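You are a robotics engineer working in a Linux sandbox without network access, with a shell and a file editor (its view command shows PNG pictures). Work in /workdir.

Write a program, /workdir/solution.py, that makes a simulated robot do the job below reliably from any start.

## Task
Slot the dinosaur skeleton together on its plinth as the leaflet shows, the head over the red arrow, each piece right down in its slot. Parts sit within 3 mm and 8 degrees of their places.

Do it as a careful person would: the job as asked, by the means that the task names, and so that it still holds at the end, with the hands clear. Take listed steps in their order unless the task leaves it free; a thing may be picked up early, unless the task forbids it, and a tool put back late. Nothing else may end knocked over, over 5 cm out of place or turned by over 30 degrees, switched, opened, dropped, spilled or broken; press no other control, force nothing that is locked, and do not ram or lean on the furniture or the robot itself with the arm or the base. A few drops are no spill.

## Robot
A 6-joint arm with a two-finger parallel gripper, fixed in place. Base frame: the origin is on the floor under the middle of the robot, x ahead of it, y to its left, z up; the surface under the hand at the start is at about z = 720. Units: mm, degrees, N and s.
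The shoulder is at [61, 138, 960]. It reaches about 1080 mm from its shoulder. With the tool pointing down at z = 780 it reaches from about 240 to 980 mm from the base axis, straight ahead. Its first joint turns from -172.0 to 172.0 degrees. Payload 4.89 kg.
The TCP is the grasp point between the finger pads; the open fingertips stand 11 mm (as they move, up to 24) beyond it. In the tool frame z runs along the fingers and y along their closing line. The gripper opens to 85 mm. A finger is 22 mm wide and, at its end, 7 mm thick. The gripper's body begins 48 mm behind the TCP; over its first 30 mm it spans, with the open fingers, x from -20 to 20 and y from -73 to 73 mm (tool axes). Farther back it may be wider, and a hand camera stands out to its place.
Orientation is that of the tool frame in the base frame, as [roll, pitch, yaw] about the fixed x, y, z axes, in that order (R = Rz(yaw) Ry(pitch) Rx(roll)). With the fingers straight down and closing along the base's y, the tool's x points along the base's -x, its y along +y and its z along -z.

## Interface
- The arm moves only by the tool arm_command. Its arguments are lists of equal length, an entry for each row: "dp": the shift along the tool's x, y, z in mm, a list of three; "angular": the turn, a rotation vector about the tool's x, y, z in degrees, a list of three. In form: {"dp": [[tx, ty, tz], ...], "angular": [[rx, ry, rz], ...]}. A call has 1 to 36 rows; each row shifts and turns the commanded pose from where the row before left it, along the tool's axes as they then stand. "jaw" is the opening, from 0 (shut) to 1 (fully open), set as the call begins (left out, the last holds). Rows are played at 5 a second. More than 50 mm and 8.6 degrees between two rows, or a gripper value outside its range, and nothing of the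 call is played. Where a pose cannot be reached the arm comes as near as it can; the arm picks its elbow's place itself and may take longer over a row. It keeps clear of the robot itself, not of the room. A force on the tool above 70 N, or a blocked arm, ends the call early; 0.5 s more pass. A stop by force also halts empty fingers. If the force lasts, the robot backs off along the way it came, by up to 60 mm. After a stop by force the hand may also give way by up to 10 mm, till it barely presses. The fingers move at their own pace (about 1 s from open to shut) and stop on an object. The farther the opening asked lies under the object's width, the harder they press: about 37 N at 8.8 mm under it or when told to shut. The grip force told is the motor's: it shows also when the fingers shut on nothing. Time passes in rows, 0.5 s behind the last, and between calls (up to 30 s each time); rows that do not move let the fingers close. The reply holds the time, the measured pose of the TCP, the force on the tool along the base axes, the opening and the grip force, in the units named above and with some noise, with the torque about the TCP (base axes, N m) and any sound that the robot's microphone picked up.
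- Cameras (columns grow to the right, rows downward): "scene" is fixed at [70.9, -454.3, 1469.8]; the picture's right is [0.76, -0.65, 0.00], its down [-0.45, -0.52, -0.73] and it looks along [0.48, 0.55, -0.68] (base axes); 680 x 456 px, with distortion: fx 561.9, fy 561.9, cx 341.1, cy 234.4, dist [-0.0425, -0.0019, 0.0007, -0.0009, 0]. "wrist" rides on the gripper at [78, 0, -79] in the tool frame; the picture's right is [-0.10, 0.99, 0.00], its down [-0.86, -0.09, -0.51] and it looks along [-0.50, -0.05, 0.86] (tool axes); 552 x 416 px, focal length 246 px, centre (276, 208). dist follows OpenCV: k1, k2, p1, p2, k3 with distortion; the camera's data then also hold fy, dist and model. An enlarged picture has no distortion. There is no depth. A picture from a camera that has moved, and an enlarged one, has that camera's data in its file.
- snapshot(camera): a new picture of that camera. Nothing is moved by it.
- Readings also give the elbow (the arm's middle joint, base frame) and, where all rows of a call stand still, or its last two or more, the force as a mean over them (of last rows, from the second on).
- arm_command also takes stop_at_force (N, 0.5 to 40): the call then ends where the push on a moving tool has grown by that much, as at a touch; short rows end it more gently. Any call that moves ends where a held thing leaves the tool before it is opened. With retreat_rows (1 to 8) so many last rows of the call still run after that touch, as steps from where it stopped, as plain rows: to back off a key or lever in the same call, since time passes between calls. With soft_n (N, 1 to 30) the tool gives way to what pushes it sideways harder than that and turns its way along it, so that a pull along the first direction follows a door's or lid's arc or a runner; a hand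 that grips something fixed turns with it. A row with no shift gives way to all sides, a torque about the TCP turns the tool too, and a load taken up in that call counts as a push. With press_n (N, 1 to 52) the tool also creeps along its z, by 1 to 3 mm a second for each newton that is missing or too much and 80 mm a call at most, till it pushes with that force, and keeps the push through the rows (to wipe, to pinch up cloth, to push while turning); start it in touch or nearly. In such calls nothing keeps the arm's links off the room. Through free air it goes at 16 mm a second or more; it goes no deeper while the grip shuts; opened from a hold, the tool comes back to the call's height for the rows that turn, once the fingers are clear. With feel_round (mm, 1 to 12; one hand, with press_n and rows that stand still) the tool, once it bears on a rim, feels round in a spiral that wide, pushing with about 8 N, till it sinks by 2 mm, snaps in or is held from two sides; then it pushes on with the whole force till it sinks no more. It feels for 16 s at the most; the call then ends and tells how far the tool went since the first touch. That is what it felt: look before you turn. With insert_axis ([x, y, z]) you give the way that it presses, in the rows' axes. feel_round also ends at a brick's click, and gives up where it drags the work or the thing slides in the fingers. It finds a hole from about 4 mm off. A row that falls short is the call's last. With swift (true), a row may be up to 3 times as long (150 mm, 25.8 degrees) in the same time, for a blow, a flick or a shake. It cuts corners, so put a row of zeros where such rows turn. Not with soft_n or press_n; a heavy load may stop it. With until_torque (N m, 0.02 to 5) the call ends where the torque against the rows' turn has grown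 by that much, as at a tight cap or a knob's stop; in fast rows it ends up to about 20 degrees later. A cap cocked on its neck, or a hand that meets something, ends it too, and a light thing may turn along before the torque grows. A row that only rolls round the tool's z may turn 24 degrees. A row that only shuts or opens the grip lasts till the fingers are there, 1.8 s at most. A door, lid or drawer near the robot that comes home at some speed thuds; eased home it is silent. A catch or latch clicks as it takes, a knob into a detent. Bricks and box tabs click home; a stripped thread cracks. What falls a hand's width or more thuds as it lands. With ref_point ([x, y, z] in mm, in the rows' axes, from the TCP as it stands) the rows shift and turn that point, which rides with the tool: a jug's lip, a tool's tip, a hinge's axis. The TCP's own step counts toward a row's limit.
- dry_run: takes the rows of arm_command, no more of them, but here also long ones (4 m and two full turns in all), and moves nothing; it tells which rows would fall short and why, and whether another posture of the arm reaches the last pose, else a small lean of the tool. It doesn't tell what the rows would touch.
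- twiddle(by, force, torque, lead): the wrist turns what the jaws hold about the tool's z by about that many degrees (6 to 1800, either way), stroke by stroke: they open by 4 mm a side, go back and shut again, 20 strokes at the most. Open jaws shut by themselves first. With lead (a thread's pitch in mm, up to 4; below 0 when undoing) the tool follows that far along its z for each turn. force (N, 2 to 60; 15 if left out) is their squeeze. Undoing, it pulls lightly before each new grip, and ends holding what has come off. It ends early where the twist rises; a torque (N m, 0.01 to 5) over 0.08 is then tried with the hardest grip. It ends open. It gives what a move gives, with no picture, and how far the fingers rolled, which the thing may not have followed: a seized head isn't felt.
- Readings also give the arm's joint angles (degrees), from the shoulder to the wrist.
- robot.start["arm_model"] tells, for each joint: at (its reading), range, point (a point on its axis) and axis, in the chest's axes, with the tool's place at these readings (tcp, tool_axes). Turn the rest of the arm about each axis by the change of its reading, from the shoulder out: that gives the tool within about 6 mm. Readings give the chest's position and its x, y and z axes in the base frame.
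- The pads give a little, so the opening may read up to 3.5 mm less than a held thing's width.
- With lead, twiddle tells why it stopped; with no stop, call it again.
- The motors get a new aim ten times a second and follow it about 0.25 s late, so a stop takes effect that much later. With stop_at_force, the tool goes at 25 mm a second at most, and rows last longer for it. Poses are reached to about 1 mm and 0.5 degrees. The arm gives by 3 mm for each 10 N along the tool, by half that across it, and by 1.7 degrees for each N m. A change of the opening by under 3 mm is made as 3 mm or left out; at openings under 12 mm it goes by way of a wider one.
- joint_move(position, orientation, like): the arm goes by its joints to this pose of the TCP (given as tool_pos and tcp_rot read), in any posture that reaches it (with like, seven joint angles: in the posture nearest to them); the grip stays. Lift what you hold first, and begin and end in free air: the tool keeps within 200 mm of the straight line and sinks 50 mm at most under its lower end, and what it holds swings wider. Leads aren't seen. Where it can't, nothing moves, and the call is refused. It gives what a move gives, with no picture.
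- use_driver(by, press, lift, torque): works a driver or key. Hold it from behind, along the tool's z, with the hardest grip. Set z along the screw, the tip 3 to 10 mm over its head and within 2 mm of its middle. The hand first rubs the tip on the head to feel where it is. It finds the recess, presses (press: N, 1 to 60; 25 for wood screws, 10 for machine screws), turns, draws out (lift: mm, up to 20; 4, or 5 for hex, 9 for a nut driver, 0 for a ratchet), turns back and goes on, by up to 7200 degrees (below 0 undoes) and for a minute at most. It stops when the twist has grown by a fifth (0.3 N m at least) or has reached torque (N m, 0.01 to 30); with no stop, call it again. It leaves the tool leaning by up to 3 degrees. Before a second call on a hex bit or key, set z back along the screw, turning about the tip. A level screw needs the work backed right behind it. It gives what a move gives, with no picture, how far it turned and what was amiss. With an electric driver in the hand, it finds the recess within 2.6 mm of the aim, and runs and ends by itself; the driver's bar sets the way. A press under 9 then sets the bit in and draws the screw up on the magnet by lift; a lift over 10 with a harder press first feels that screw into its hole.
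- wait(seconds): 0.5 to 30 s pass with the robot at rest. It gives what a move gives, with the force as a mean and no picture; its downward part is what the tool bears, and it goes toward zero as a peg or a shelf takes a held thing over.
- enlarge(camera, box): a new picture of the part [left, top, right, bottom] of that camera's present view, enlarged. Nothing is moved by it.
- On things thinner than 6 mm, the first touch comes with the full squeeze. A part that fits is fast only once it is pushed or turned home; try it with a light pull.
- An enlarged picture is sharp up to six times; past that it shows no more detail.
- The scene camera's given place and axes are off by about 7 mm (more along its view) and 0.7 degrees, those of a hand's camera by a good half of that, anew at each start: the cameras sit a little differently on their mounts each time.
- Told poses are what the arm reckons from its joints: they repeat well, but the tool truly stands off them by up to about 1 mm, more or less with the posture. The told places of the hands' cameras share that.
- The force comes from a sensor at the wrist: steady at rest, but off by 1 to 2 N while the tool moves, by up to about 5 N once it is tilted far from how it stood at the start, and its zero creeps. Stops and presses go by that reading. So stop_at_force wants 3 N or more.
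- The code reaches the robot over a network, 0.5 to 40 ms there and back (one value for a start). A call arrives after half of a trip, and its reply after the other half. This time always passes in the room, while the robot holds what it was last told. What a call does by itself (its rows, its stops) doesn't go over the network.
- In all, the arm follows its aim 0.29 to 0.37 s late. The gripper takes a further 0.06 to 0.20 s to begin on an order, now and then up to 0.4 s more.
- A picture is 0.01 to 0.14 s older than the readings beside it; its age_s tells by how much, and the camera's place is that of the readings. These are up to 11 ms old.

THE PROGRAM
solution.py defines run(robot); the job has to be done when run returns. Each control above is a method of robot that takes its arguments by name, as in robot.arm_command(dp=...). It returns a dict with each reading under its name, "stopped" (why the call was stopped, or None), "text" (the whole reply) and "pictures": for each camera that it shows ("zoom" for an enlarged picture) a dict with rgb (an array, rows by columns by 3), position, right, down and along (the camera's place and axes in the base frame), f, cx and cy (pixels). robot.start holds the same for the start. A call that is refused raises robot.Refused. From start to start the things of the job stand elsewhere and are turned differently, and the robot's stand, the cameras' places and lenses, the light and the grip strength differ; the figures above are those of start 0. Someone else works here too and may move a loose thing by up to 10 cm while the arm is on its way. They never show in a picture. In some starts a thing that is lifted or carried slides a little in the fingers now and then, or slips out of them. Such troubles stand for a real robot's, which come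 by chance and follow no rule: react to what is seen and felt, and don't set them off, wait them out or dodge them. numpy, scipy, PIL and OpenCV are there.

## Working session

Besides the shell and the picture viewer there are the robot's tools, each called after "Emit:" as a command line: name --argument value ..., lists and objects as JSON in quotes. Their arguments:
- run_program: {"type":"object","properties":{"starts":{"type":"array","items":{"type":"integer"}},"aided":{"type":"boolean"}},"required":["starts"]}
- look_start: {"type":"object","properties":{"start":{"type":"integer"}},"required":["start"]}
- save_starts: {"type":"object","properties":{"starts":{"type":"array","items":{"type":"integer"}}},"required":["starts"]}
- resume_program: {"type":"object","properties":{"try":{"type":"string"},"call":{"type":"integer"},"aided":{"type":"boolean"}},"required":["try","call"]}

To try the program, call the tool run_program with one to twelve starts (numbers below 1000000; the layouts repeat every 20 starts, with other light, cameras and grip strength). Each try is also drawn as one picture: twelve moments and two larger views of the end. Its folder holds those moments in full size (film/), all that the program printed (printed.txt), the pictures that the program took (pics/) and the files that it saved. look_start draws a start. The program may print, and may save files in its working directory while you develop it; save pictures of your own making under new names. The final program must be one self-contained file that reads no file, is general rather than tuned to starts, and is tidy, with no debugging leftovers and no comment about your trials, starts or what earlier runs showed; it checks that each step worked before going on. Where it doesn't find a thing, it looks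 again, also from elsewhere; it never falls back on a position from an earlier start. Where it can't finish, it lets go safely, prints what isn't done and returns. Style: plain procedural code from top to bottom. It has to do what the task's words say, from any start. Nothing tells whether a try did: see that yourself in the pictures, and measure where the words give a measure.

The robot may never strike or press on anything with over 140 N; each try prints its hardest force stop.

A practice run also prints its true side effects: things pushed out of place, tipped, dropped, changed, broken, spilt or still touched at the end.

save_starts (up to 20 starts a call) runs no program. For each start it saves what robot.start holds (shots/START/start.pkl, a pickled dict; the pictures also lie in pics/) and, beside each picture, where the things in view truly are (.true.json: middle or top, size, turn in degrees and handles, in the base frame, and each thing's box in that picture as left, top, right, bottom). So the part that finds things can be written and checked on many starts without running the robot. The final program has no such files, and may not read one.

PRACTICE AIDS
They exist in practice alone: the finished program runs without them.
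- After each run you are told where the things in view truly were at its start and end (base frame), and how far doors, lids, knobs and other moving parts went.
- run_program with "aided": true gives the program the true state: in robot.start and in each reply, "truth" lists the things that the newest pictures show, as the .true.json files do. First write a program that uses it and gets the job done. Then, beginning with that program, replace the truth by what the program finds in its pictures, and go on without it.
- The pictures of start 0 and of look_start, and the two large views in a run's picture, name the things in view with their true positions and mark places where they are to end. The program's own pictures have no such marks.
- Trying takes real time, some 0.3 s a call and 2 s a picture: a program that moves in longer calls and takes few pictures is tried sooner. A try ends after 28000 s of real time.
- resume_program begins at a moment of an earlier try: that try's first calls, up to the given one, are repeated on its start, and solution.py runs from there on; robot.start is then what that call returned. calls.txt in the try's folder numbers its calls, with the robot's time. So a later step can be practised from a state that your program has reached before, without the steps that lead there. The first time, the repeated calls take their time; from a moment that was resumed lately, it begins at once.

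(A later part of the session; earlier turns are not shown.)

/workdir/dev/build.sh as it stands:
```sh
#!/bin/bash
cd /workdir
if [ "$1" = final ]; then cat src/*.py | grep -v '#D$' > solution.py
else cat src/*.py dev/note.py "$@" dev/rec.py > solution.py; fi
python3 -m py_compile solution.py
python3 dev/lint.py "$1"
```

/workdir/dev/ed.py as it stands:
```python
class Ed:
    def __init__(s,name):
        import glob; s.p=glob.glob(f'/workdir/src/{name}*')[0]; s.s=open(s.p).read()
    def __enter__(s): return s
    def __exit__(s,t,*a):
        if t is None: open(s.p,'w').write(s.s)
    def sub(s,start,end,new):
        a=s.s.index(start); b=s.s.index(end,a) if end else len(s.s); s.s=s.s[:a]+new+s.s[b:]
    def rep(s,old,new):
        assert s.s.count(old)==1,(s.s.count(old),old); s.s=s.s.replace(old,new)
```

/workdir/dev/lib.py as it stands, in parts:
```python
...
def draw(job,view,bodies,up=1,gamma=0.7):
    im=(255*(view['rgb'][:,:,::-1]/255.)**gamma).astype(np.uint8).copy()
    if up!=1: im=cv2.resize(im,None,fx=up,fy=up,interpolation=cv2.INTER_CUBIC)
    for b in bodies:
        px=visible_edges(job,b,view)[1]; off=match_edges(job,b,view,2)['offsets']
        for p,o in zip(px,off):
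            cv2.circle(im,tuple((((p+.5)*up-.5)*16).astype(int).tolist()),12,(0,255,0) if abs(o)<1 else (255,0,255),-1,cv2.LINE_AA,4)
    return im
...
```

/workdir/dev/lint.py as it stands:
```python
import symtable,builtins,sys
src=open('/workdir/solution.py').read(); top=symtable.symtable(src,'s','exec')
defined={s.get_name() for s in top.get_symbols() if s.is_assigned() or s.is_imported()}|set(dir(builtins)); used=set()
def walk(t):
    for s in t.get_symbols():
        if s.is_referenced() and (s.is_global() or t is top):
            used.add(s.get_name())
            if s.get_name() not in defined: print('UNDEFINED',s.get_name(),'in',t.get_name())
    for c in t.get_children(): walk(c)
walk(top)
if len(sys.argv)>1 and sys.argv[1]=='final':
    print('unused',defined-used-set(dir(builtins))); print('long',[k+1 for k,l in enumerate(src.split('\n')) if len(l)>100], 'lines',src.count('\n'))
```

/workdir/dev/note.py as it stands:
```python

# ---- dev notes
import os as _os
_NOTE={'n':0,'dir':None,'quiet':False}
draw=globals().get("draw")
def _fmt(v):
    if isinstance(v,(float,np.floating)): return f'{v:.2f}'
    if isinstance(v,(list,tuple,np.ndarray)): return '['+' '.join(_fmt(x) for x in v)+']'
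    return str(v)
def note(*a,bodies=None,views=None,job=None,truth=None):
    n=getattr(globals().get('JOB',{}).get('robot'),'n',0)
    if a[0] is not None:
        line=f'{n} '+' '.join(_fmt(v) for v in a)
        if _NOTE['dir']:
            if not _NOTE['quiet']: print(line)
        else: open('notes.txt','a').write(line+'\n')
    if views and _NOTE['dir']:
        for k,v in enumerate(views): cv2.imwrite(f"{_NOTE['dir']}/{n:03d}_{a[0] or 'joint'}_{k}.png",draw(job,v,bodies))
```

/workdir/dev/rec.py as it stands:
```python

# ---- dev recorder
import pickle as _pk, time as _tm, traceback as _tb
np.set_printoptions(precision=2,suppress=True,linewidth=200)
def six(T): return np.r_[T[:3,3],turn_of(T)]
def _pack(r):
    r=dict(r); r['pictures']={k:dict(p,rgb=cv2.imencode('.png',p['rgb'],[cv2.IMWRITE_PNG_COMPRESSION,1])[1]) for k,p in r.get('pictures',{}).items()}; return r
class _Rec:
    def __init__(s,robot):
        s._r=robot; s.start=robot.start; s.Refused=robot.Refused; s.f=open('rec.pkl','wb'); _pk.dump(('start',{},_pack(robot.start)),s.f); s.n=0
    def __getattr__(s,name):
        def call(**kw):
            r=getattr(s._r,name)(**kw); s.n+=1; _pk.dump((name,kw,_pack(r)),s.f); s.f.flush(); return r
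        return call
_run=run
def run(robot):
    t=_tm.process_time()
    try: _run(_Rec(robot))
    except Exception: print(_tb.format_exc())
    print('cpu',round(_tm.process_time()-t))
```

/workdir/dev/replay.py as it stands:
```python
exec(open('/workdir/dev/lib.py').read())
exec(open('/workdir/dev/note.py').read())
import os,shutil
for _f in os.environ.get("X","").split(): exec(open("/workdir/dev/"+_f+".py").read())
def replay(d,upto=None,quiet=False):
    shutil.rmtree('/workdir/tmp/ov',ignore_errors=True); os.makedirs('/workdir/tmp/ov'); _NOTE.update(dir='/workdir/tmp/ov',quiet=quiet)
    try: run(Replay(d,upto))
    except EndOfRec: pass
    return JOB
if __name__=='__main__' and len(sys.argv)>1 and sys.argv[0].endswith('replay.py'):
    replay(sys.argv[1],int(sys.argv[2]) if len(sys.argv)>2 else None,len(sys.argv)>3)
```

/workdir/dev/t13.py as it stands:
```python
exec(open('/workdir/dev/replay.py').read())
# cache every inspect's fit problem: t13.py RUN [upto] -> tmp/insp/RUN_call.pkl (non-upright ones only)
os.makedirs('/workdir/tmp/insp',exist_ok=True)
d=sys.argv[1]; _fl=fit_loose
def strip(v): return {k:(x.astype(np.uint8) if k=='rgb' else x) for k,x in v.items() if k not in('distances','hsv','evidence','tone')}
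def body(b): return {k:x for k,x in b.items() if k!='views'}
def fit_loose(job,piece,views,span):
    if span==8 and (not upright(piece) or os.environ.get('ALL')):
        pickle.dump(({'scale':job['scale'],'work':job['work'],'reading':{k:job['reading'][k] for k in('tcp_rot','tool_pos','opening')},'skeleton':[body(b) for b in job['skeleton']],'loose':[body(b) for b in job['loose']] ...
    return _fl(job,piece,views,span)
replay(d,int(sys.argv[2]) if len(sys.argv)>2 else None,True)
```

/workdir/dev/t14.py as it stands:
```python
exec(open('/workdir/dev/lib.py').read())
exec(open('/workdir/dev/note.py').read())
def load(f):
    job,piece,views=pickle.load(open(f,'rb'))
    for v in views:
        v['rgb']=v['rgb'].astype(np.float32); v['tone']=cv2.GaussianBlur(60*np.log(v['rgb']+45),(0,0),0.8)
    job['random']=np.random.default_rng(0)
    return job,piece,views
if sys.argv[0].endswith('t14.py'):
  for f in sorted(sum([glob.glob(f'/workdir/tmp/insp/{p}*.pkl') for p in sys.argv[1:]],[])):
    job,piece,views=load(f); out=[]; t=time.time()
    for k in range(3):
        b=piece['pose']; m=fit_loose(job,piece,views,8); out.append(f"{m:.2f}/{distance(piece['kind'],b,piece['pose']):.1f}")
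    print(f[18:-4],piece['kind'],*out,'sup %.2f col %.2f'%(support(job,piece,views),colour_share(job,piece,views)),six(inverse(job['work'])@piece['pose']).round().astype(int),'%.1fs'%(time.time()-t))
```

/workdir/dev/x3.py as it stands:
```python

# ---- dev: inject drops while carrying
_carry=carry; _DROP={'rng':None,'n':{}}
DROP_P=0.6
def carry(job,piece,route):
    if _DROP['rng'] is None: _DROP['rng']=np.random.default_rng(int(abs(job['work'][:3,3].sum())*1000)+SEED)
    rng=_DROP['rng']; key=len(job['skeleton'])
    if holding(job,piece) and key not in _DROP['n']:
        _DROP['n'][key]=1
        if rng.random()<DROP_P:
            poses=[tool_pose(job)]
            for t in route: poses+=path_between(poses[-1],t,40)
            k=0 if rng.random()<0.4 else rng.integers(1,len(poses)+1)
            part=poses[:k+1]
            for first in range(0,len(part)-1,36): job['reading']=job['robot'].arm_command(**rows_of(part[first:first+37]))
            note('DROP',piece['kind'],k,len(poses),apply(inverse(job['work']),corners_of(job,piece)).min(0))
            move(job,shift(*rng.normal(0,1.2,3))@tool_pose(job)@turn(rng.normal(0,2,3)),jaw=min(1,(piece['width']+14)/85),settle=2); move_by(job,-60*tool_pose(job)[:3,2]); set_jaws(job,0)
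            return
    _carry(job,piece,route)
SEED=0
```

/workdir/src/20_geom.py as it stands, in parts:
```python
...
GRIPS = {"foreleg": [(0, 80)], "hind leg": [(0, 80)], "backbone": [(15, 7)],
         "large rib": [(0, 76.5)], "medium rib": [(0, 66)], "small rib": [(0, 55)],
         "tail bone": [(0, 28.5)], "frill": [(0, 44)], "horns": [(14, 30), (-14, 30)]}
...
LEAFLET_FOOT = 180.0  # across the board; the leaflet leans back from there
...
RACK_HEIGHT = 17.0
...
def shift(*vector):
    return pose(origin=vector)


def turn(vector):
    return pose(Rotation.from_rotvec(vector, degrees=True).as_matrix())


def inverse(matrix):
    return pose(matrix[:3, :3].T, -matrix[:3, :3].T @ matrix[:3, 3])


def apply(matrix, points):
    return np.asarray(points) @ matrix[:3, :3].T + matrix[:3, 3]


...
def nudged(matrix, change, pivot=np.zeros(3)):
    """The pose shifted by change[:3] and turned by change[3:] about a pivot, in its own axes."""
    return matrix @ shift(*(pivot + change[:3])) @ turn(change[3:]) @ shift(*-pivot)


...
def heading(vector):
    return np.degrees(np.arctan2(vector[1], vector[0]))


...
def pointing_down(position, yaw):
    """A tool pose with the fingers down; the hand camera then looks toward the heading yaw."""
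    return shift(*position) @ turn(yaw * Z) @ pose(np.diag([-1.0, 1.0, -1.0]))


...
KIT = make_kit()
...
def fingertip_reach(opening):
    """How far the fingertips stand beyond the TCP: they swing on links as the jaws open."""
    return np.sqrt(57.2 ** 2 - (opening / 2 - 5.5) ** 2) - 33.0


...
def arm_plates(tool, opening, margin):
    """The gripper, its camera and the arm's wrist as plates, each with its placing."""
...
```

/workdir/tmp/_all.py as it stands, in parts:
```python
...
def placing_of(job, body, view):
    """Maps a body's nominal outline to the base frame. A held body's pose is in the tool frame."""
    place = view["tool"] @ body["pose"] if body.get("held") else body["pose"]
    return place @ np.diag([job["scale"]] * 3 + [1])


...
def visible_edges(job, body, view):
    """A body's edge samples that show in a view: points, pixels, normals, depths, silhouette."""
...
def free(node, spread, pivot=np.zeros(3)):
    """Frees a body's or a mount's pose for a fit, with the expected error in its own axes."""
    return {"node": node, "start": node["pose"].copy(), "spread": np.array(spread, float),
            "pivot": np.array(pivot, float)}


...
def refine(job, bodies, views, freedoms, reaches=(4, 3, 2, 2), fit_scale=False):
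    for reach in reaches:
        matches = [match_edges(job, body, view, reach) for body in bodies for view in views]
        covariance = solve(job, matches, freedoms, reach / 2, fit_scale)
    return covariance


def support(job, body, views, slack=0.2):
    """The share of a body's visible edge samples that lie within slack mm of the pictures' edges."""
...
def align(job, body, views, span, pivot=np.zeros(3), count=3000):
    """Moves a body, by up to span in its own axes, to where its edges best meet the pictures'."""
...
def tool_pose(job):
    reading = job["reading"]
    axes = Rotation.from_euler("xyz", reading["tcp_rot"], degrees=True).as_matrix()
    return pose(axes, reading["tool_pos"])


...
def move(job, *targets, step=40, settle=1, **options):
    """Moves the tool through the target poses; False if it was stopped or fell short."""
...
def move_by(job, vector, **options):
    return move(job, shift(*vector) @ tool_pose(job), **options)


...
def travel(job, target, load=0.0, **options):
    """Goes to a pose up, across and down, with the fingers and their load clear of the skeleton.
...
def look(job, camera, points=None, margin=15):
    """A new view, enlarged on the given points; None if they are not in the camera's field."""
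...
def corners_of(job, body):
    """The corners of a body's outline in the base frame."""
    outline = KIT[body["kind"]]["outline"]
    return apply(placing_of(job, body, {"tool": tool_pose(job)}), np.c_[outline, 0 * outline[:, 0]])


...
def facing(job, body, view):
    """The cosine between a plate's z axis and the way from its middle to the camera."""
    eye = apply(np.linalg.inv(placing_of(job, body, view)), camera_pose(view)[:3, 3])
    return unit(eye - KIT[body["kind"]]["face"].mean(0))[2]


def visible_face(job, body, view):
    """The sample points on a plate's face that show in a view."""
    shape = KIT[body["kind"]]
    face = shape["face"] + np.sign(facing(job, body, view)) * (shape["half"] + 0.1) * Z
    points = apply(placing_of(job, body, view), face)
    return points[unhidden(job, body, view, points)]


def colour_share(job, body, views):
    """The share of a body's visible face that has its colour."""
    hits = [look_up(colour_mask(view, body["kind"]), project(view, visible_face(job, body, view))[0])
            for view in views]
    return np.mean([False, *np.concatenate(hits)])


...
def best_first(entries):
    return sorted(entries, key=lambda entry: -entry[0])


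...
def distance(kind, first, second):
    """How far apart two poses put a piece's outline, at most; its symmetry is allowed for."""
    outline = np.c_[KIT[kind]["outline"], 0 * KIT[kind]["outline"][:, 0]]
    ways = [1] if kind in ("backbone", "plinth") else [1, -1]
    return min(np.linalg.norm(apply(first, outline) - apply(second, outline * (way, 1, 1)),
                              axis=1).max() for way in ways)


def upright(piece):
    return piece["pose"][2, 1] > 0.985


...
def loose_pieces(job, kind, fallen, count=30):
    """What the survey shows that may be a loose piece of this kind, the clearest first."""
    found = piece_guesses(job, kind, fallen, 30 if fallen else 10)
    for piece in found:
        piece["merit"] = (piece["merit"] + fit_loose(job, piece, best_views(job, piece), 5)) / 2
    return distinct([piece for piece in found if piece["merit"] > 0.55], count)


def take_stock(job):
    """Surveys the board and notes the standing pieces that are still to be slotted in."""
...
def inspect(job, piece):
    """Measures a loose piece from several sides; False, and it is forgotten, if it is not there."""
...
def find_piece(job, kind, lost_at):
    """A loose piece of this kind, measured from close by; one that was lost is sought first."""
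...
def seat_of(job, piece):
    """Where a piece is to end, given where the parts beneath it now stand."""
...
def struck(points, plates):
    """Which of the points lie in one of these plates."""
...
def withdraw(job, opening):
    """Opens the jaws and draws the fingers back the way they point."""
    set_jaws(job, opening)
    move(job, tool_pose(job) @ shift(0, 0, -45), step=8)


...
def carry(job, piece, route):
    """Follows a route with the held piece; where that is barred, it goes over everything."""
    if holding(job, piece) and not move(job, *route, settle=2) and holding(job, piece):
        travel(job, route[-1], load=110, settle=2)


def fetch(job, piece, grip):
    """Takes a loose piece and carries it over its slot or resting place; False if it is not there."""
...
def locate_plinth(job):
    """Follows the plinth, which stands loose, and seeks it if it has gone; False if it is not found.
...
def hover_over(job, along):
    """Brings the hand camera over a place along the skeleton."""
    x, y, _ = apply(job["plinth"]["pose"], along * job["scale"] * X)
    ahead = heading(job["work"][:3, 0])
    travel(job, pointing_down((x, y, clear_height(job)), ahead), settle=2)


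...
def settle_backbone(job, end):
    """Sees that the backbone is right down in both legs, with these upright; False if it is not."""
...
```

View /workdir/tmp/m.png

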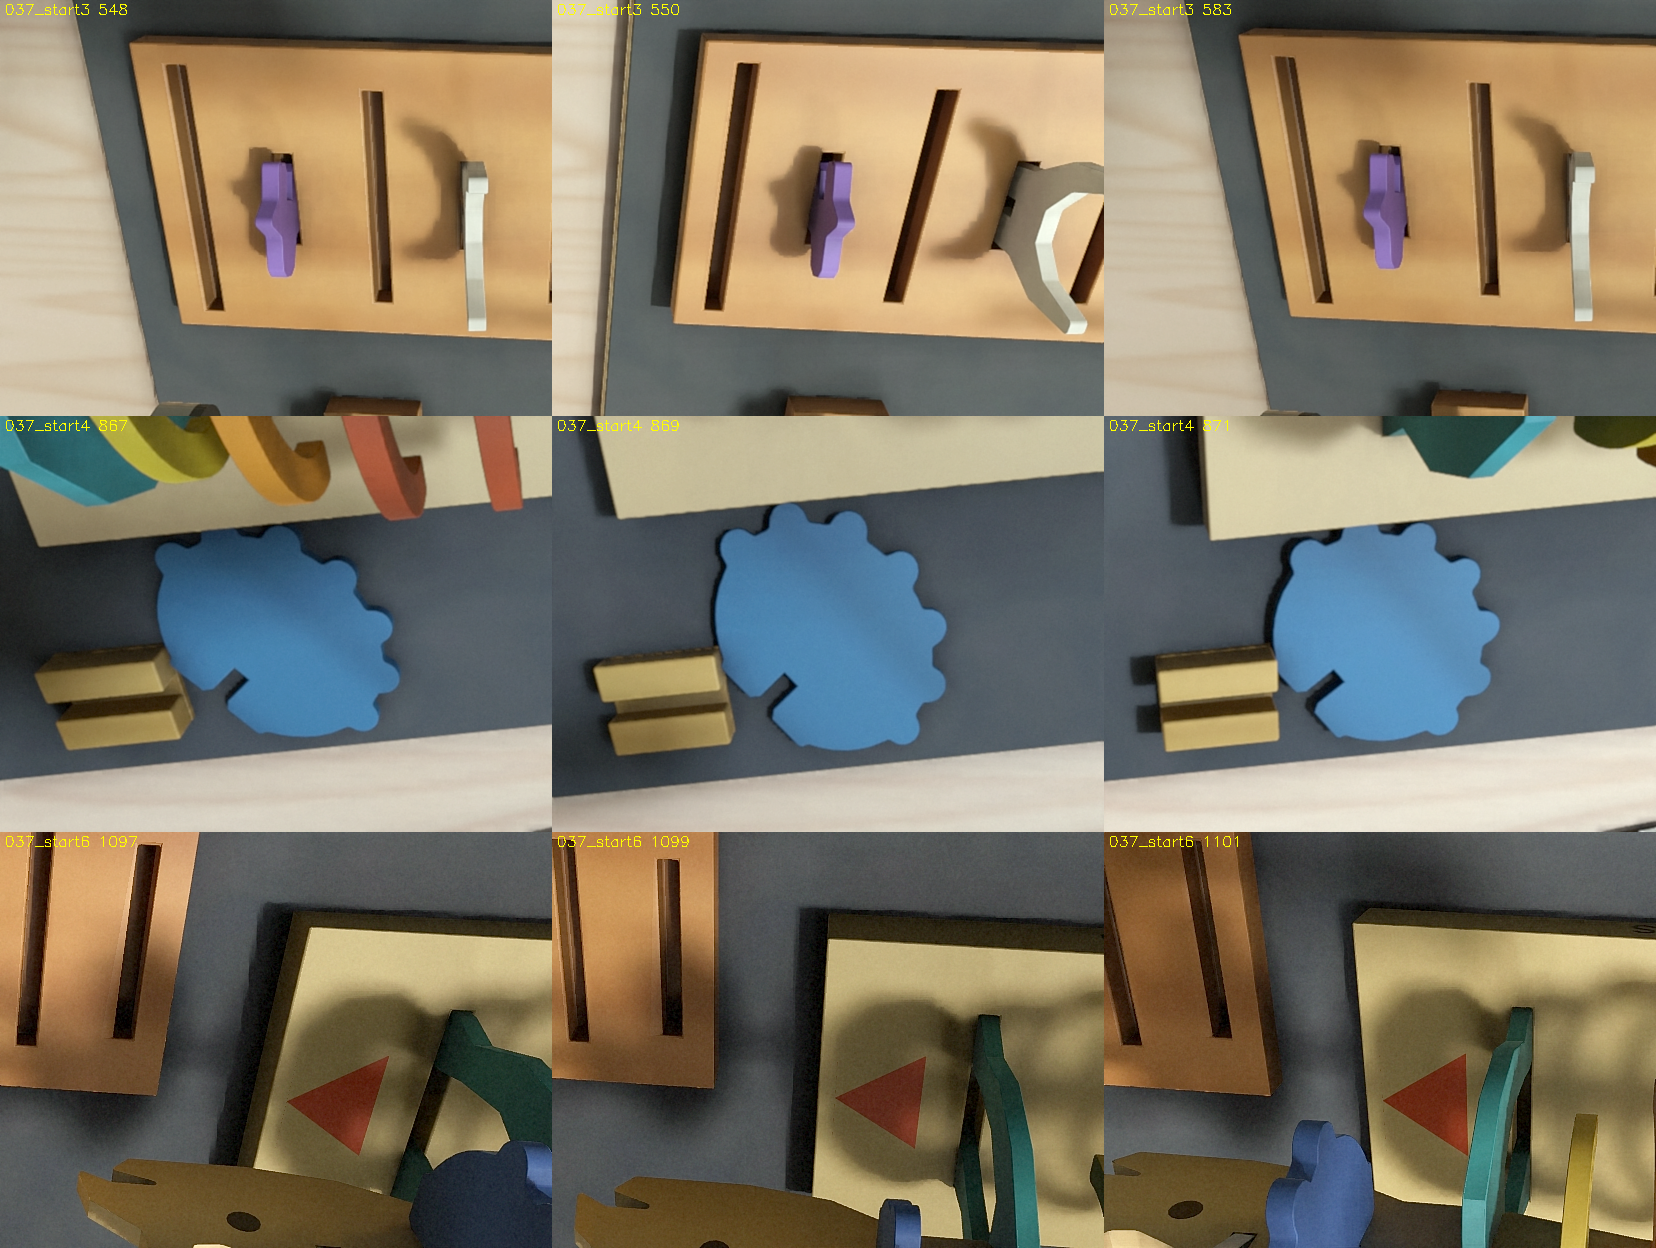

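```bash
cd /workdir && cat runs/03[0-7]*/notes.txt | grep " joint " | awk '{n=$1} n!=p{print} {p=n}' | sed 's/^[0-9]* joint //; s/\] \[.*//; s/\[//' | awk '{a=$(NF-1);b=$NF; k=$1; s=(a+b)/2; if (s<0.72||b<0.72) print k,a,b}' | sort | tr '\n' ';'; sed -i "s#shutil.rmtree('/workdir/tmp/ov',ignore_errors=True); os.makedirs('/workdir/tmp/ov')#shutil.rmtree('/workdir/tmp/ov',ignore_errors=True); os.makedirs('/workdir/tmp/ov',exist_ok=True)#" dev/replay.py; sed -i "s/    if span==8 and (not upright(piece) or os.environ.get('ALL')):/    if span==8 and not os.path.exists(f\"\/workdir\/tmp\/insp\/{d}_{job['robot'].n:04d}.pkl\"):/" dev/t13.py; (SRC=tmp/src_037 X=x3 python3 dev/t13.py 037_start3 800 > tmp/a.log 2>&1;  SRC=tmp/src_037 X=x3 python3 dev/t13.py 037_start4 890 >> tmp/a.log 2>&1) & (sleep 3; SRC=tmp/src_037 X=x3 python3 dev/t13.py 037_start6 > tmp/b.log 2>&1); wait
```

```text
129 0.0 degrees)];131 0.0 degrees)];133 0.0 degrees)];542 0.0 degrees)];544 0.0 degrees)];548 0.0 degrees)];549 0.0 degrees)];551 0.0 degrees)];555 0.0 degrees)];882 1.0 degrees)];926 1.0 degrees)];982 1.0 degrees)];backbone 0.81 0.62;backbone 0.83 0.60;backbone 0.83 0.71;backbone 0.87 0.58;backbone 0.90 0.60;backbone 0.92 0.52;foreleg 0.93 0.53;hind 0.38 0.22;hind 0.54 0.33;hind 0.65 0.19;large 0.22 0.37;large 0.25 0.37;large 0.27 0.42;large 0.28 0.42;tail 0.22 0.38;tail 0.54 0.85;tail 0.70 0.38;
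Still running in the background as job /tmp/bash_jobs.1000/bf3bcff667c3 (pid 8396).
```

```bash
cd /workdir && cat > tmp/e.py <<'EOF'
import sys; sys.path.insert(0,'/workdir/dev')
from ed import Ed
with Ed('60') as e:
    e.sub('def fit_loose(','def best_views','''def merit_of(job, piece, views):
    """How well a loose piece shows at its pose, from 0 to 1: by its edges, colour and open face."""
    openness = np.median([abs(facing(job, piece, view)) for view in views])
    shown = max(len(visible_face(job, piece, view)) for view in views)
    return (support(job, piece, views, 0.5) * min(0.7 + colour_share(job, piece, views), 1)
            * min(0.6 + 2 * openness, 1) * min(0.5 + shown / len(KIT[piece["kind"]]["face"]), 1))


def fit_loose(job, piece, views, span):
    """Fits a loose piece near its last pose, and gives its merit there."""
    middle = KIT[piece["kind"]]["face"].mean(0) * job["scale"]
    board, long = job["work"][2, 3], piece["kind"] == "backbone"
    racked = abs(piece["pose"][2, 2]) < 0.17 and corners_of(job, piece)[:, 2].min() < board + 7
    piece["hidden below"] = board + RACK_HEIGHT * job["scale"] if racked and not long else -np.inf
    spans = [span, 2.5, span, 3, 8, 1] if racked and upright(piece) else [span] * 3 + [12, 12, 10]
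    spans = np.minimum(spans, [99, 99, 99, 99, 1.5, 1.5] if long else 99)
    align(job, piece, views, spans, middle, count=60 * span ** 2)
    refine(job, [piece], views, [free(piece, 0.7 * spans, middle)])
    return merit_of(job, piece, views)


def fit_rolled(job, piece):
    """Fits a loose piece to its close views, also rolled in its plane if need be; gives its merit."""
    middle, fits = KIT[piece["kind"]]["face"].mean(0) * job["scale"], []
    for roll in range(0, 1 if piece["kind"] == "backbone" else 360, 30):
        trial = dict(piece, pose=nudged(piece["pose"], np.array([0, 0, 0, 0, 0, roll]), middle))
        for _ in range(2):
            if not fits or best_first(fits)[0][0] < CLEAR_MERIT:
                fits.append((fit_loose(job, trial, piece["views"], 8), dict(trial)))
    merit, best = best_first(fits)[0]
    piece.update(best)
    return merit


''')
    e.sub('    piece["views"] = []\n','def find_piece','''    piece["views"] = []
    for offsets in ((side, -side), (outward - 1.8 * side, outward + 1.8 * side)):
        for offset in offsets:
            station = middle + offset - 30 * ahead
            station -= ahead * max(ahead @ (station - job["work"][:3, 3]) - LEAFLET_FOOT - 30, 0)
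            travel(job, pointing_down(station, heading(ahead)), settle=2, jaw=1)
            piece["views"] += filter(None, [look(job, "wrist", corners_of(job, piece), margin=20)])
        merit = fit_rolled(job, piece) if piece["views"] else 0
        if merit < 0.5 or merit > CLEAR_MERIT and upright(piece):
            break
    note("inspect", piece["kind"], piece["merit"], merit, six(inverse(job["work"]) @ piece["pose"]), len(piece["views"]), bodies=[piece], views=piece["views"], job=job)  #D
    if merit > LEAST_MERIT:
        job["loose"].append(piece)
    return merit > LEAST_MERIT


''')
with Ed('20') as e:
    e.rep('PROBE_WEIGHTS =','LEAST_MERIT, CLEAR_MERIT = 0.74, 0.85  # of a fit that is believed, and of one beyond doubt\nPROBE_WEIGHTS =')
with Ed('80') as e:
    e.rep('''    return any(support(job, body, [view]) > 0.5 for view in views)''','''    return support(job, body, views) > 0.55 or any(support(job, body, [view]) > 0.78 for view in views)''')
with Ed('70') as e:
    e.s+='''

def drag_clear(job, piece):
    """Slides a fallen piece, under the fingertips, away from the things that hem it in."""
    placing, others = placing_of(job, piece, None), job["obstacles"]
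    rim = apply(placing, KIT[piece["kind"]]["edges"][::5, 0])
    near = others[abs(others[:, 2] - rim[:, 2].min() - 20) < 20]

    def crowding(way):
        return sum(np.exp(-np.linalg.norm((near[:, None] - rim - share * way)[..., :2], axis=2)
                          .min(1) / 6).sum() for share in (0.5, 1))

    way = min((apply(turn(angle * Z), 30 * X) for angle in range(0, 360, 20)), key=crowding)
    spot = apply(placing, (*GRIPS[piece["kind"]][0], 0))
    tools = [shift(*spot) @ turn(20 * lean) @ pointing_down(fingertip_reach(11) * Z, yaw)
             for lean, yaw in product((0 * X, X, -X, Y, -Y), (0, 45, -45, 90, -90))]
    tool = min(tools, key=lambda tool: sum(
        struck(others, arm_plates(shift(*step) @ tool, 11, 2)).sum() for step in (0 * Z, way, 60 * Z)))
    if travel(job, shift(0, 0, 30) @ tool, settle=2, jaw=11 / 85):
        move(job, shift(0, 0, -2) @ tool, step=2, stop_at_force=4)
        note("DRAG", way, (tool_pose(job) - tool)[:3, 3], job["reading"]["force"])  #D
        if tool_pose(job)[2, 3] < tool[2, 3] + 15:
            move_by(job, way, step=3, press_n=4)
        withdraw(job, 11)
'''
with Ed('90') as e:
    e.rep('''    if not (grip and fetch(job, piece, grip)):
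        return False
''','''    low = corners_of(job, piece)[:, 2].min() < job["work"][2, 3] + 30
    if low and not upright(piece) and (not grip or len(job["failed grips"]) > 1):
        job["failed grips"] = []
        drag_clear(job, piece)
        return False
    if not (grip and fetch(job, piece, grip)):
        return False
''')
    e.rep('''        piece.update(pose=tool_pose(job) @ piece["pose"], held=False)
    return False''','''        piece.update(pose=tool_pose(job) @ piece["pose"], held=False)
    if len(job["skeleton"]) > 3:
        settle_backbone(job, 1)
    return False''')
    e.rep('''        lost_at = tool_pose(job)[:3, 3] if piece else None
''','''        lost_at = piece and piece.get("last held at", piece["pose"][:3, 3])
''')
with Ed('70') as e:
    e.rep('''    carry(job, piece, grip["route"])
''','''    carry(job, piece, grip["route"])
    piece["last held at"] = tool_pose(job)[:3, 3]
''')
EOF
python3 tmp/e.py; cat runs/03[0-7]*/notes.txt | grep " CHECK " | sed 's/.*\[//; s/\]//' | awk '{if ($1+$2<1.3) print}' | tr '\n' ';'; echo; cat runs/03[0-7]*/notes.txt | grep "^[0-9]* joint " | sed 's/^[0-9]* joint //; s/\] \[.*//; s/\[//' | awk '{a=$(NF-1);b=$NF; if (a+b<1.25&&a<0.8&&b<0.8) print}' | tr '\n' ';'
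```

```text
0.23 0.25;0.36 0.44;0.41 0.39;0.30 0.30;0.34 0.29;
backbone 0.00 0.00;hind leg 0.38 0.22;hind leg 0.65 0.19;hind leg 0.54 0.33;foreleg 0.31 0.33;hind leg 0.33 0.37;foreleg 0.34 0.35;hind leg 0.29 0.32;foreleg 0.36 0.33;hind leg 0.25 0.28;foreleg 0.41 0.32;hind leg 0.26 0.38;foreleg 0.30 0.29;hind leg 0.67 0.39;foreleg 0.20 0.31;hind leg 0.44 0.48;foreleg 0.20 0.31;hind leg 0.43 0.51;foreleg 0.23 0.31;hind leg 0.63 0.32;foreleg 0.28 0.29;hind leg 0.57 0.35;foreleg 0.35 0.31;hind leg 0.64 0.50;foreleg 0.25 0.30;hind leg 0.41 0.41;foreleg 0.18 0.30;hind leg 0.67 0.32;foreleg 0.24 0.33;hind leg 0.47 0.45;foreleg 0.37 0.36;hind leg 0.60 0.46;foreleg 0.13 0.30;hind leg 0.60 0.60;foreleg 0.23 0.25;hind leg 0.50 0.40;large rib 0.22 0.37;backbone 0.14 0.16;large rib 0.27 0.42;backbone 0.18 0.13;large rib 0.25 0.37;backbone 0.21 0.13;large rib 0.28 0.42;backbone 0.20 0.07;backbone 0.19 0.17;backbone 0.17 0.12;backbone 0.18 0.17;backbone 0.17 0.10;backbone 0.24 0.25;backbone 0.20 0.24;backbone 0.21 0.22;backbone 0.23 0.22;hind leg 0.30 0.51;hind leg 0.20 0.55;tail bone 0.70 0.38;tail bone 0.22 0.38;backbone 0.62 0.23;backbone 0.16 0.05;backbone 0.18 0.04;backbone 0.17 0.04;backbone 0.19 0.05;
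```

```bash
cd /workdir && grep -c "^[0-9]* joint \(foreleg\|hind leg\|backbone\) \[0.[0-4]" runs/03[0-7]*/notes.txt | grep -v ":0"; ls tmp/insp | cut -d_ -f1,2 | uniq -c; ps aux | grep t13 | head -3 | cut -c1-150
```

```text
runs/030_start1/notes.txt:1
runs/030_start11/notes.txt:1
runs/031_start17/notes.txt:1
runs/031_start3/notes.txt:25
runs/031_start4/notes.txt:9
runs/031_start6/notes.txt:4
runs/032_start3/notes.txt:1
runs/037_start3/notes.txt:5
     29 032_start17
     15 032_start4
     12 032_start6
     17 034_start18
     16 034_start3
     27 037_start3
     28 037_start4
     60 037_start6
agent     8676  0.0  0.0   4320  2628 ?        S    18:27   0:00 grep t13
```

```bash
cd /workdir && kill 8414; cat > dev/t16.py <<'EOF'
exec(open('/workdir/dev/t14.py').read())
fs=sorted(glob.glob('/workdir/tmp/insp/*.pkl'))[int(sys.argv[1])::2]
for f in fs:
    job,piece,views=load(f); b=piece['pose']
    m0=fit_loose(job,dict(piece),views,8)
    if m0<0.3 and piece['kind']!='horns' or m0>0.86: continue
    m=fit_rolled(job,piece) if piece.setdefault('views',views) else 0
    print('%.2f'%m,f[18:-4],piece['kind'],'m0 %.2f tight %.2f loose %.2f col %.2f'%(m0,support(job,piece,views),support(job,piece,views,.5),colour_share(job,piece,views)),'moved %.0f'%distance(piece['kind'],b,piece['pose']),apply(inverse(job['work']),piece['pose'][:3,3]).round().astype(int),flush=True)
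EOF
python3 dev/t16.py 0 > tmp/a.log & python3 dev/t16.py 1 > /workdir/tmp/b.log; wait; cd /workdir; cat tmp/a.log tmp/b.log | sort -n | awk '$1>0.56'
```

```text
0.57 034_start18_0340 horns m0 0.29 tight 0.52 loose 0.63 col 0.96 moved 82 [-111  273   23]
0.57 034_start18_0352 horns m0 0.36 tight 0.48 loose 0.63 col 0.96 moved 74 [-113  222   27]
0.57 034_start18_0358 horns m0 0.48 tight 0.45 loose 0.57 col 0.78 moved 63 [-40 164  57]
0.57 034_start3_0307 horns m0 0.52 tight 0.42 loose 0.57 col 0.65 moved 28 [-27 328  16]
0.57 037_start3_0395 medium rib m0 0.38 tight 0.43 loose 0.57 col 0.88 moved 94 [ -72 -254   65]
0.57 037_start3_0769 tail bone m0 0.34 tight 0.89 loose 0.90 col 0.84 moved 22 [16 99 93]
0.60 037_start6_1419 horns m0 0.44 tight 0.45 loose 0.65 col 0.44 moved 48 [ -11 -132    4]
0.62 034_start18_0346 horns m0 0.54 tight 0.47 loose 0.62 col 0.61 moved 65 [-28 162  17]
0.62 034_start3_0313 horns m0 0.57 tight 0.43 loose 0.64 col 0.27 moved 37 [-78 324  31]
0.63 034_start3_0289 horns m0 0.54 tight 0.42 loose 0.63 col 0.62 moved 71 [-64 332   9]
0.65 034_start3_0301 horns m0 0.54 tight 0.48 loose 0.65 col 0.65 moved 55 [-54 326  36]
0.66 037_start6_1276 horns m0 0.44 tight 0.48 loose 0.66 col 0.56 moved 55 [  29 -138   39]
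0.68 034_start3_0295 horns m0 0.53 tight 0.51 loose 0.68 col 0.72 moved 43 [-77 328  30]
0.68 037_start6_1319 horns m0 0.35 tight 0.49 loose 0.68 col 0.44 moved 30 [  13 -129  -13]
0.69 037_start6_1180 horns m0 0.35 tight 0.53 loose 0.69 col 0.31 moved 71 [  -8 -135   26]
0.71 037_start6_1288 horns m0 0.34 tight 0.62 loose 0.74 col 0.26 moved 66 [ -43 -127    4]
0.73 037_start6_1432 horns m0 0.44 tight 0.64 loose 0.76 col 0.25 moved 24 [ -36 -127    4]
0.74 037_start6_0637 small rib m0 0.62 tight 0.59 loose 0.74 col 0.58 moved 68 [ 222 -204   70]
0.74 037_start6_1227 horns m0 0.74 tight 0.73 loose 0.81 col 0.43 moved 2 [ -40 -127    6]
0.74 037_start6_1413 horns m0 0.35 tight 0.50 loose 0.74 col 0.43 moved 69 [ -43 -128    8]
0.75 037_start6_1186 horns m0 0.56 tight 0.61 loose 0.75 col 0.33 moved 16 [ -14 -130   12]
0.75 037_start6_1200 horns m0 0.74 tight 0.65 loose 0.75 col 0.40 moved 12 [ -38 -127    4]
0.78 037_start6_1445 horns m0 0.76 tight 0.65 loose 0.78 col 0.32 moved 8 [ -34 -126    4]
0.79 034_start18_0334 horns m0 0.79 tight 0.49 loose 0.79 col 1.00 moved 4 [ 73 263   2]
0.79 037_start6_1213 horns m0 0.79 tight 0.68 loose 0.81 col 0.27 moved 4 [ -40 -128    7]
0.79 037_start6_1258 horns m0 0.57 tight 0.74 loose 0.79 col 0.45 moved 19 [ -21 -127    8]
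0.80 034_start3_0283 horns m0 0.79 tight 0.60 loose 0.80 col 0.98 moved 4 [ 76 262   2]
0.80 037_start6_1101 horns m0 0.59 tight 0.69 loose 0.81 col 0.29 moved 19 [  15 -128    7]
0.81 032_start4_0358 backbone m0 0.81 tight 0.71 loose 0.81 col 0.57 moved 2 [  3 -15 116]
0.81 037_start6_1264 horns m0 0.51 tight 0.76 loose 0.81 col 0.43 moved 78 [  36 -123   -4]
0.81 037_start6_1369 horns m0 0.57 tight 0.73 loose 0.81 col 0.51 moved 80 [  -9 -127    6]
0.83 034_start18_0187 small rib m0 0.83 tight 0.62 loose 0.83 col 1.00 moved 4 [ 77 268   2]
0.83 034_start18_0303 horns m0 0.83 tight 0.60 loose 0.83 col 1.00 moved 17 [ 73 263   2]
0.83 037_start3_0111 foreleg m0 0.83 tight 0.69 loose 0.83 col 0.99 moved 4 [-105 -114   -3]
0.84 037_start4_0825 frill m0 0.83 tight 0.70 loose 0.84 col 0.99 moved 2 [  86 -292    3]
0.85 037_start6_1114 horns m0 0.30 tight 0.74 loose 0.85 col 0.34 moved 13 [   4 -129    9]
0.85 037_start6_1143 horns m0 0.44 tight 0.76 loose 0.85 col 0.43 moved 20 [  10 -130   12]
0.85 037_start6_1382 horns m0 0.28 tight 0.72 loose 0.85 col 0.37 moved 73 [ -18 -127    5]
0.88 037_start6_1363 horns m0 0.27 tight 0.82 loose 0.88 col 0.44 moved 26 [ -17 -126    2]
0.89 037_start6_1129 horns m0 0.34 tight 0.72 loose 0.89 col 0.36 moved 81 [ -25 -128    5]
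0.89 037_start6_1332 horns m0 0.42 tight 0.87 loose 0.89 col 0.42 moved 21 [  -3 -122  -11]
0.91 037_start6_1095 horns m0 0.39 tight 0.90 loose 0.91 col 0.53 moved 73 [ -12 -124   -9]
0.94 037_start3_0550 tail bone m0 0.59 tight 0.93 loose 0.94 col 0.99 moved 27 [ -59 -301   13]
0.94 037_start3_0666 tail bone m0 0.65 tight 0.91 loose 0.94 col 0.82 moved 46 [-10 100 124]
0.95 037_start3_0587 tail bone m0 0.74 tight 0.94 loose 0.95 col 0.88 moved 43 [ -59 -301   13]
0.95 037_start3_0606 tail bone m0 0.67 tight 0.87 loose 0.95 col 0.99 moved 48 [ 59 278  26]
0.96 037_start6_0575 small rib m0 0.56 tight 0.95 loose 0.96 col 1.00 moved 14 [ -47 -180    8]
0.97 032_start17_0697 small rib m0 0.59 tight 0.88 loose 0.97 col 0.67 moved 26 [ 61 315   1]
0.98 037_start6_0688 small rib m0 0.77 tight 0.96 loose 0.98 col 0.65 moved 5 [-107 -107    0]
```

```bash
cd /workdir && cat > dev/t15.py <<'EOF'
exec(open('/workdir/dev/t14.py').read())
ims=[]
for n in sys.argv[1:]:
    job,piece,views=load(f'/workdir/tmp/insp/{n}.pkl'); piece['views']=views
    print(fit_rolled(job,piece),[len(visible_edges(job,piece,v)[0])/len(KIT[piece['kind']]['edges']) for v in views],[facing(job,piece,v) for v in views])
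    ims.append(np.hstack([draw(job,v,[piece]) for v in (views*2)[:3]]))
cv2.imwrite('/workdir/tmp/m.png',np.vstack(ims))
EOF
python3 dev/t15.py 037_start6_1095 037_start6_1129
```

```text
0.9069767441860465 [0.0, 0.05847953216374269, 0.1783625730994152] [np.float64(0.4920821654349521), np.float64(0.26492631924067955), np.float64(-0.008193101002978664)]
0.8881987577639752 [0.21052631578947367, 0.14912280701754385, 0.09649122807017543] [np.float64(-0.00821796328910401), np.float64(0.23571659394484015), np.float64(0.5029631963554553)]
```

View /workdir/tmp/m.png

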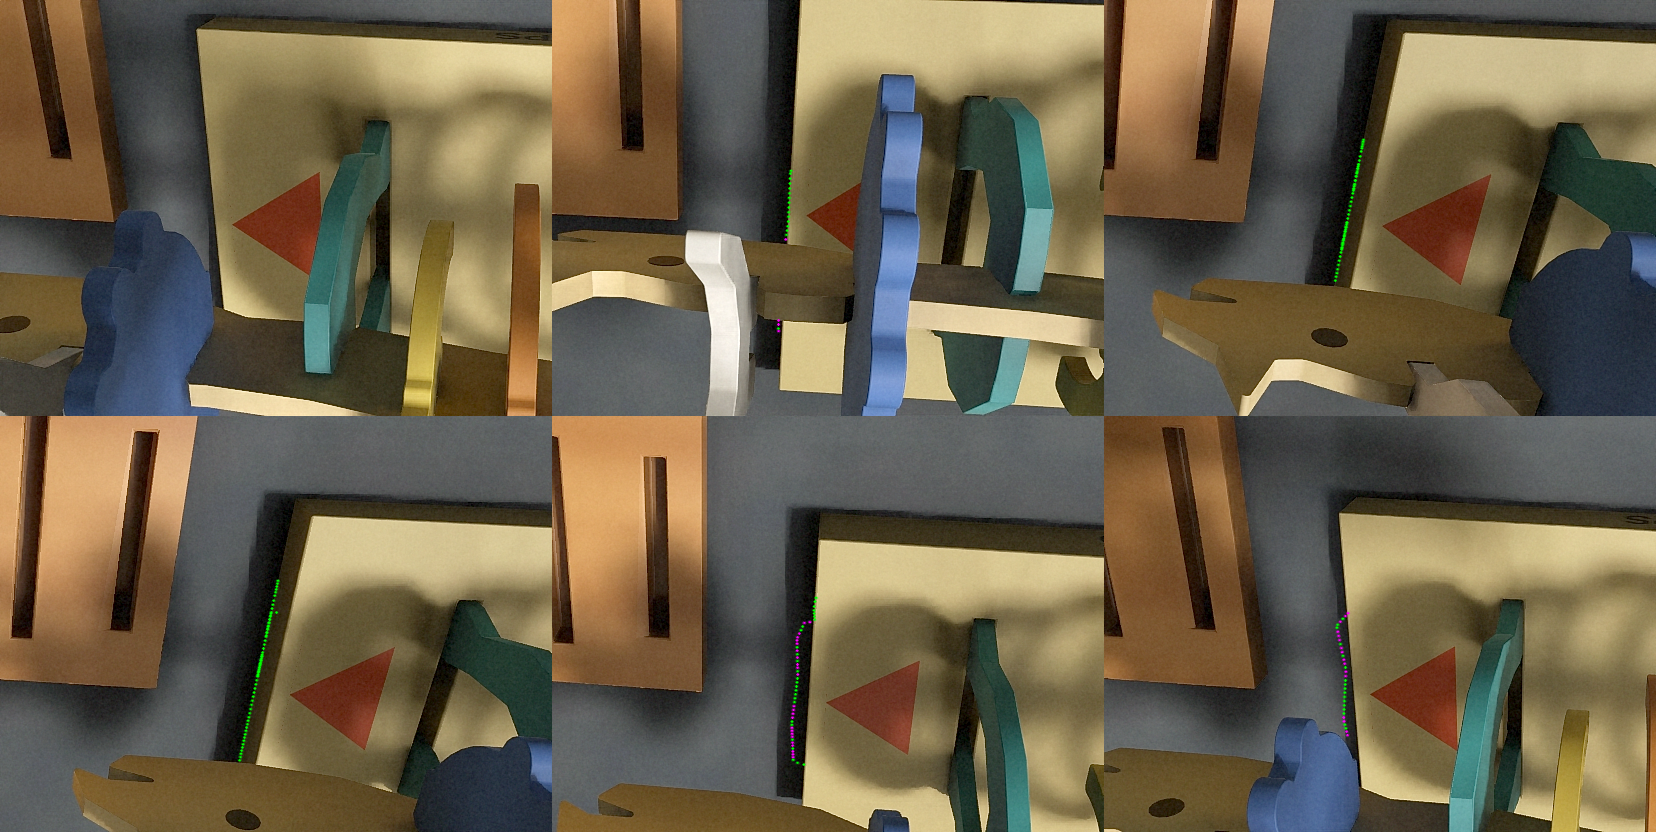

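```bash
cd /workdir && cat > tmp/e.py <<'EOF'
import sys; sys.path.insert(0,'/workdir/dev')
from ed import Ed
with Ed('60') as e:
    e.sub('def merit_of(','def fit_loose','''def merit_of(job, piece, views):
    """How well a loose piece shows at its pose, from 0 to 1.

    Its edges count for less where it lacks its colour, is seen edge-on, or is mostly hidden.
    """
    openness = np.median([abs(facing(job, piece, view)) for view in views])
    shown = max(len(visible_edges(job, piece, view)[0]) for view in views)
    factors = (0.55 + colour_share(job, piece, views), 0.6 + 2 * openness,
               3 * shown / len(KIT[piece["kind"]]["edges"]))
    return support(job, piece, views, 0.5) * np.minimum(factors, 1).prod()


''')
    e.rep('''board + RACK_HEIGHT * job["scale"] if racked and not long else -np.inf''','''board + (RACK_HEIGHT * job["scale"] if racked and not long else -10)''')
    e.sub('def find_piece(',None,'''def find_piece(job, kind, along, lost_at):
    """A loose piece of this kind, measured from close by; one that was lost is sought first."""
    def doubt(piece):
        away = 0 if lost_at is None else np.linalg.norm((piece["pose"][:3, 3] - lost_at)[:2])
        return away / 1000 - piece["merit"]

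    for look_again in (lost_at is not None, True, True):
        if look_again:
            hover_over(job, 0)
            locate_plinth(job)
            take_stock(job)
        stock = job["loose"]
        found = [piece for piece in stock if piece["kind"] == kind]
        if look_again:
            job["loose"] = [piece for piece in stock if piece["merit"] > 0.75]
            found += loose_pieces(job, kind, True)
            job["loose"] = stock
            in_slot = seat_of(job, {"kind": kind, "along": along}) @ shift(0, 10, 0)
            found.append({"kind": kind, "pose": in_slot, "merit": 0.68, "held": False})
        for piece in sorted(found, key=doubt)[:6]:
            if inspect(job, piece):
                piece["along"] = along
                return piece
    return None
''')
with Ed('90') as e:
    e.rep('find_piece(job, kind, lost_at)','find_piece(job, kind, along, lost_at)')
    e.rep('        piece["along"] = along\n','')
EOF
python3 tmp/e.py; cat > dev/t16.py <<'EOF'
exec(open('/workdir/dev/t14.py').read())
fs=sorted(glob.glob('/workdir/tmp/insp/037*.pkl'))[int(sys.argv[1])::2]
for f in fs:
    job,piece,views=load(f); b=piece['pose']
    m0=fit_loose(job,dict(piece),views,8)
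    if m0<0.3 and piece['kind']!='horns': continue
    m=fit_rolled(job,piece) if piece.setdefault('views',views) else 0
    print('%.2f'%m,f[18:-4],piece['kind'],'loose %.2f col %.2f'%(support(job,piece,views,.5),colour_share(job,piece,views)),apply(inverse(job['work']),piece['pose'][:3,3]).round().astype(int),'shown %.2f'%max(len(visible_edges(job,piece,v)[0])/len(KIT[piece['kind']]['edges']) for v in views),flush=True)
EOF
python3 dev/t16.py 0 > tmp/a.log & python3 dev/t16.py 1 > /workdir/tmp/b.log; wait; cd /workdir; cat tmp/a.log tmp/b.log | sort -n | awk '$1>0.56 && ($1<0.87 || $NF<0.4)'
```

```text
0.57 037_start3_0395 medium rib loose 0.57 col 0.88 [ -72 -254   65] shown 0.59
0.59 037_start6_1186 horns loose 0.59 col 0.56 [  24 -139   36] shown 0.34
0.62 037_start6_1200 horns loose 0.74 col 0.46 [ -38 -127    4] shown 0.28
0.63 037_start6_1180 horns loose 0.78 col 0.57 [  -7 -132   18] shown 0.27
0.63 037_start6_1413 horns loose 0.66 col 0.51 [   4 -125    1] shown 0.32
0.63 037_start6_1419 horns loose 0.68 col 0.38 [ -12 -132    5] shown 0.34
0.74 037_start6_0637 small rib loose 0.74 col 0.58 [ 222 -204   70] shown 0.51
0.83 037_start3_0111 foreleg loose 0.83 col 0.99 [-105 -114   -3] shown 0.46
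0.84 037_start4_0825 frill loose 0.84 col 0.99 [  86 -292    3] shown 0.46
0.92 037_start4_0569 tail bone loose 0.92 col 0.97 [ -49 -317    3] shown 0.38
0.93 037_start3_0695 tail bone loose 0.93 col 0.97 [-46 207   2] shown 0.38
0.93 037_start4_0653 tail bone loose 0.93 col 0.96 [-49 217   3] shown 0.38
0.94 037_start3_0535 tail bone loose 0.94 col 0.97 [ -45 -301    2] shown 0.38
0.94 037_start3_0550 tail bone loose 0.94 col 0.99 [ -59 -301   13] shown 0.38
0.94 037_start4_0583 tail bone loose 0.94 col 0.96 [ -49 -317    3] shown 0.39
0.94 037_start4_0639 tail bone loose 0.94 col 0.96 [-49 217   3] shown 0.38
0.95 037_start3_0581 tail bone loose 0.95 col 0.91 [ -60 -301   13] shown 0.39
0.95 037_start4_0723 tail bone loose 0.95 col 0.96 [-48 316   2] shown 0.38
0.95 037_start6_0719 tail bone loose 0.95 col 0.96 [ -46 -307    3] shown 0.38
0.95 037_start6_0770 tail bone loose 0.95 col 0.66 [-47 211   3] shown 0.38
0.96 037_start6_0863 tail bone loose 0.96 col 0.61 [-47 306   3] shown 0.38
```

```bash
cd /workdir && cat > tmp/e.py <<'EOF'
import sys; sys.path.insert(0,'/workdir/dev')
from ed import Ed
with Ed('60') as e:
    e.rep('''    Its edges count for less where it lacks its colour, is seen edge-on, or is mostly hidden.
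    """
''','''    Its edges count for less where it lacks its colour, is seen edge-on or is mostly hidden, and for
    nothing where it can only be a drawing on the leaflet.
    """
    across, _, height = apply(inverse(job["work"]), corners_of(job, piece)).min(0)
    if across > LEAFLET_FOOT and height > 10:
        return 0.0
''')
EOF
python3 tmp/e.py; dev/build.sh dev/x3.py && cp -r src tmp/src_038; rm -rf runs/037*/pics
```

```text
(no output)
```

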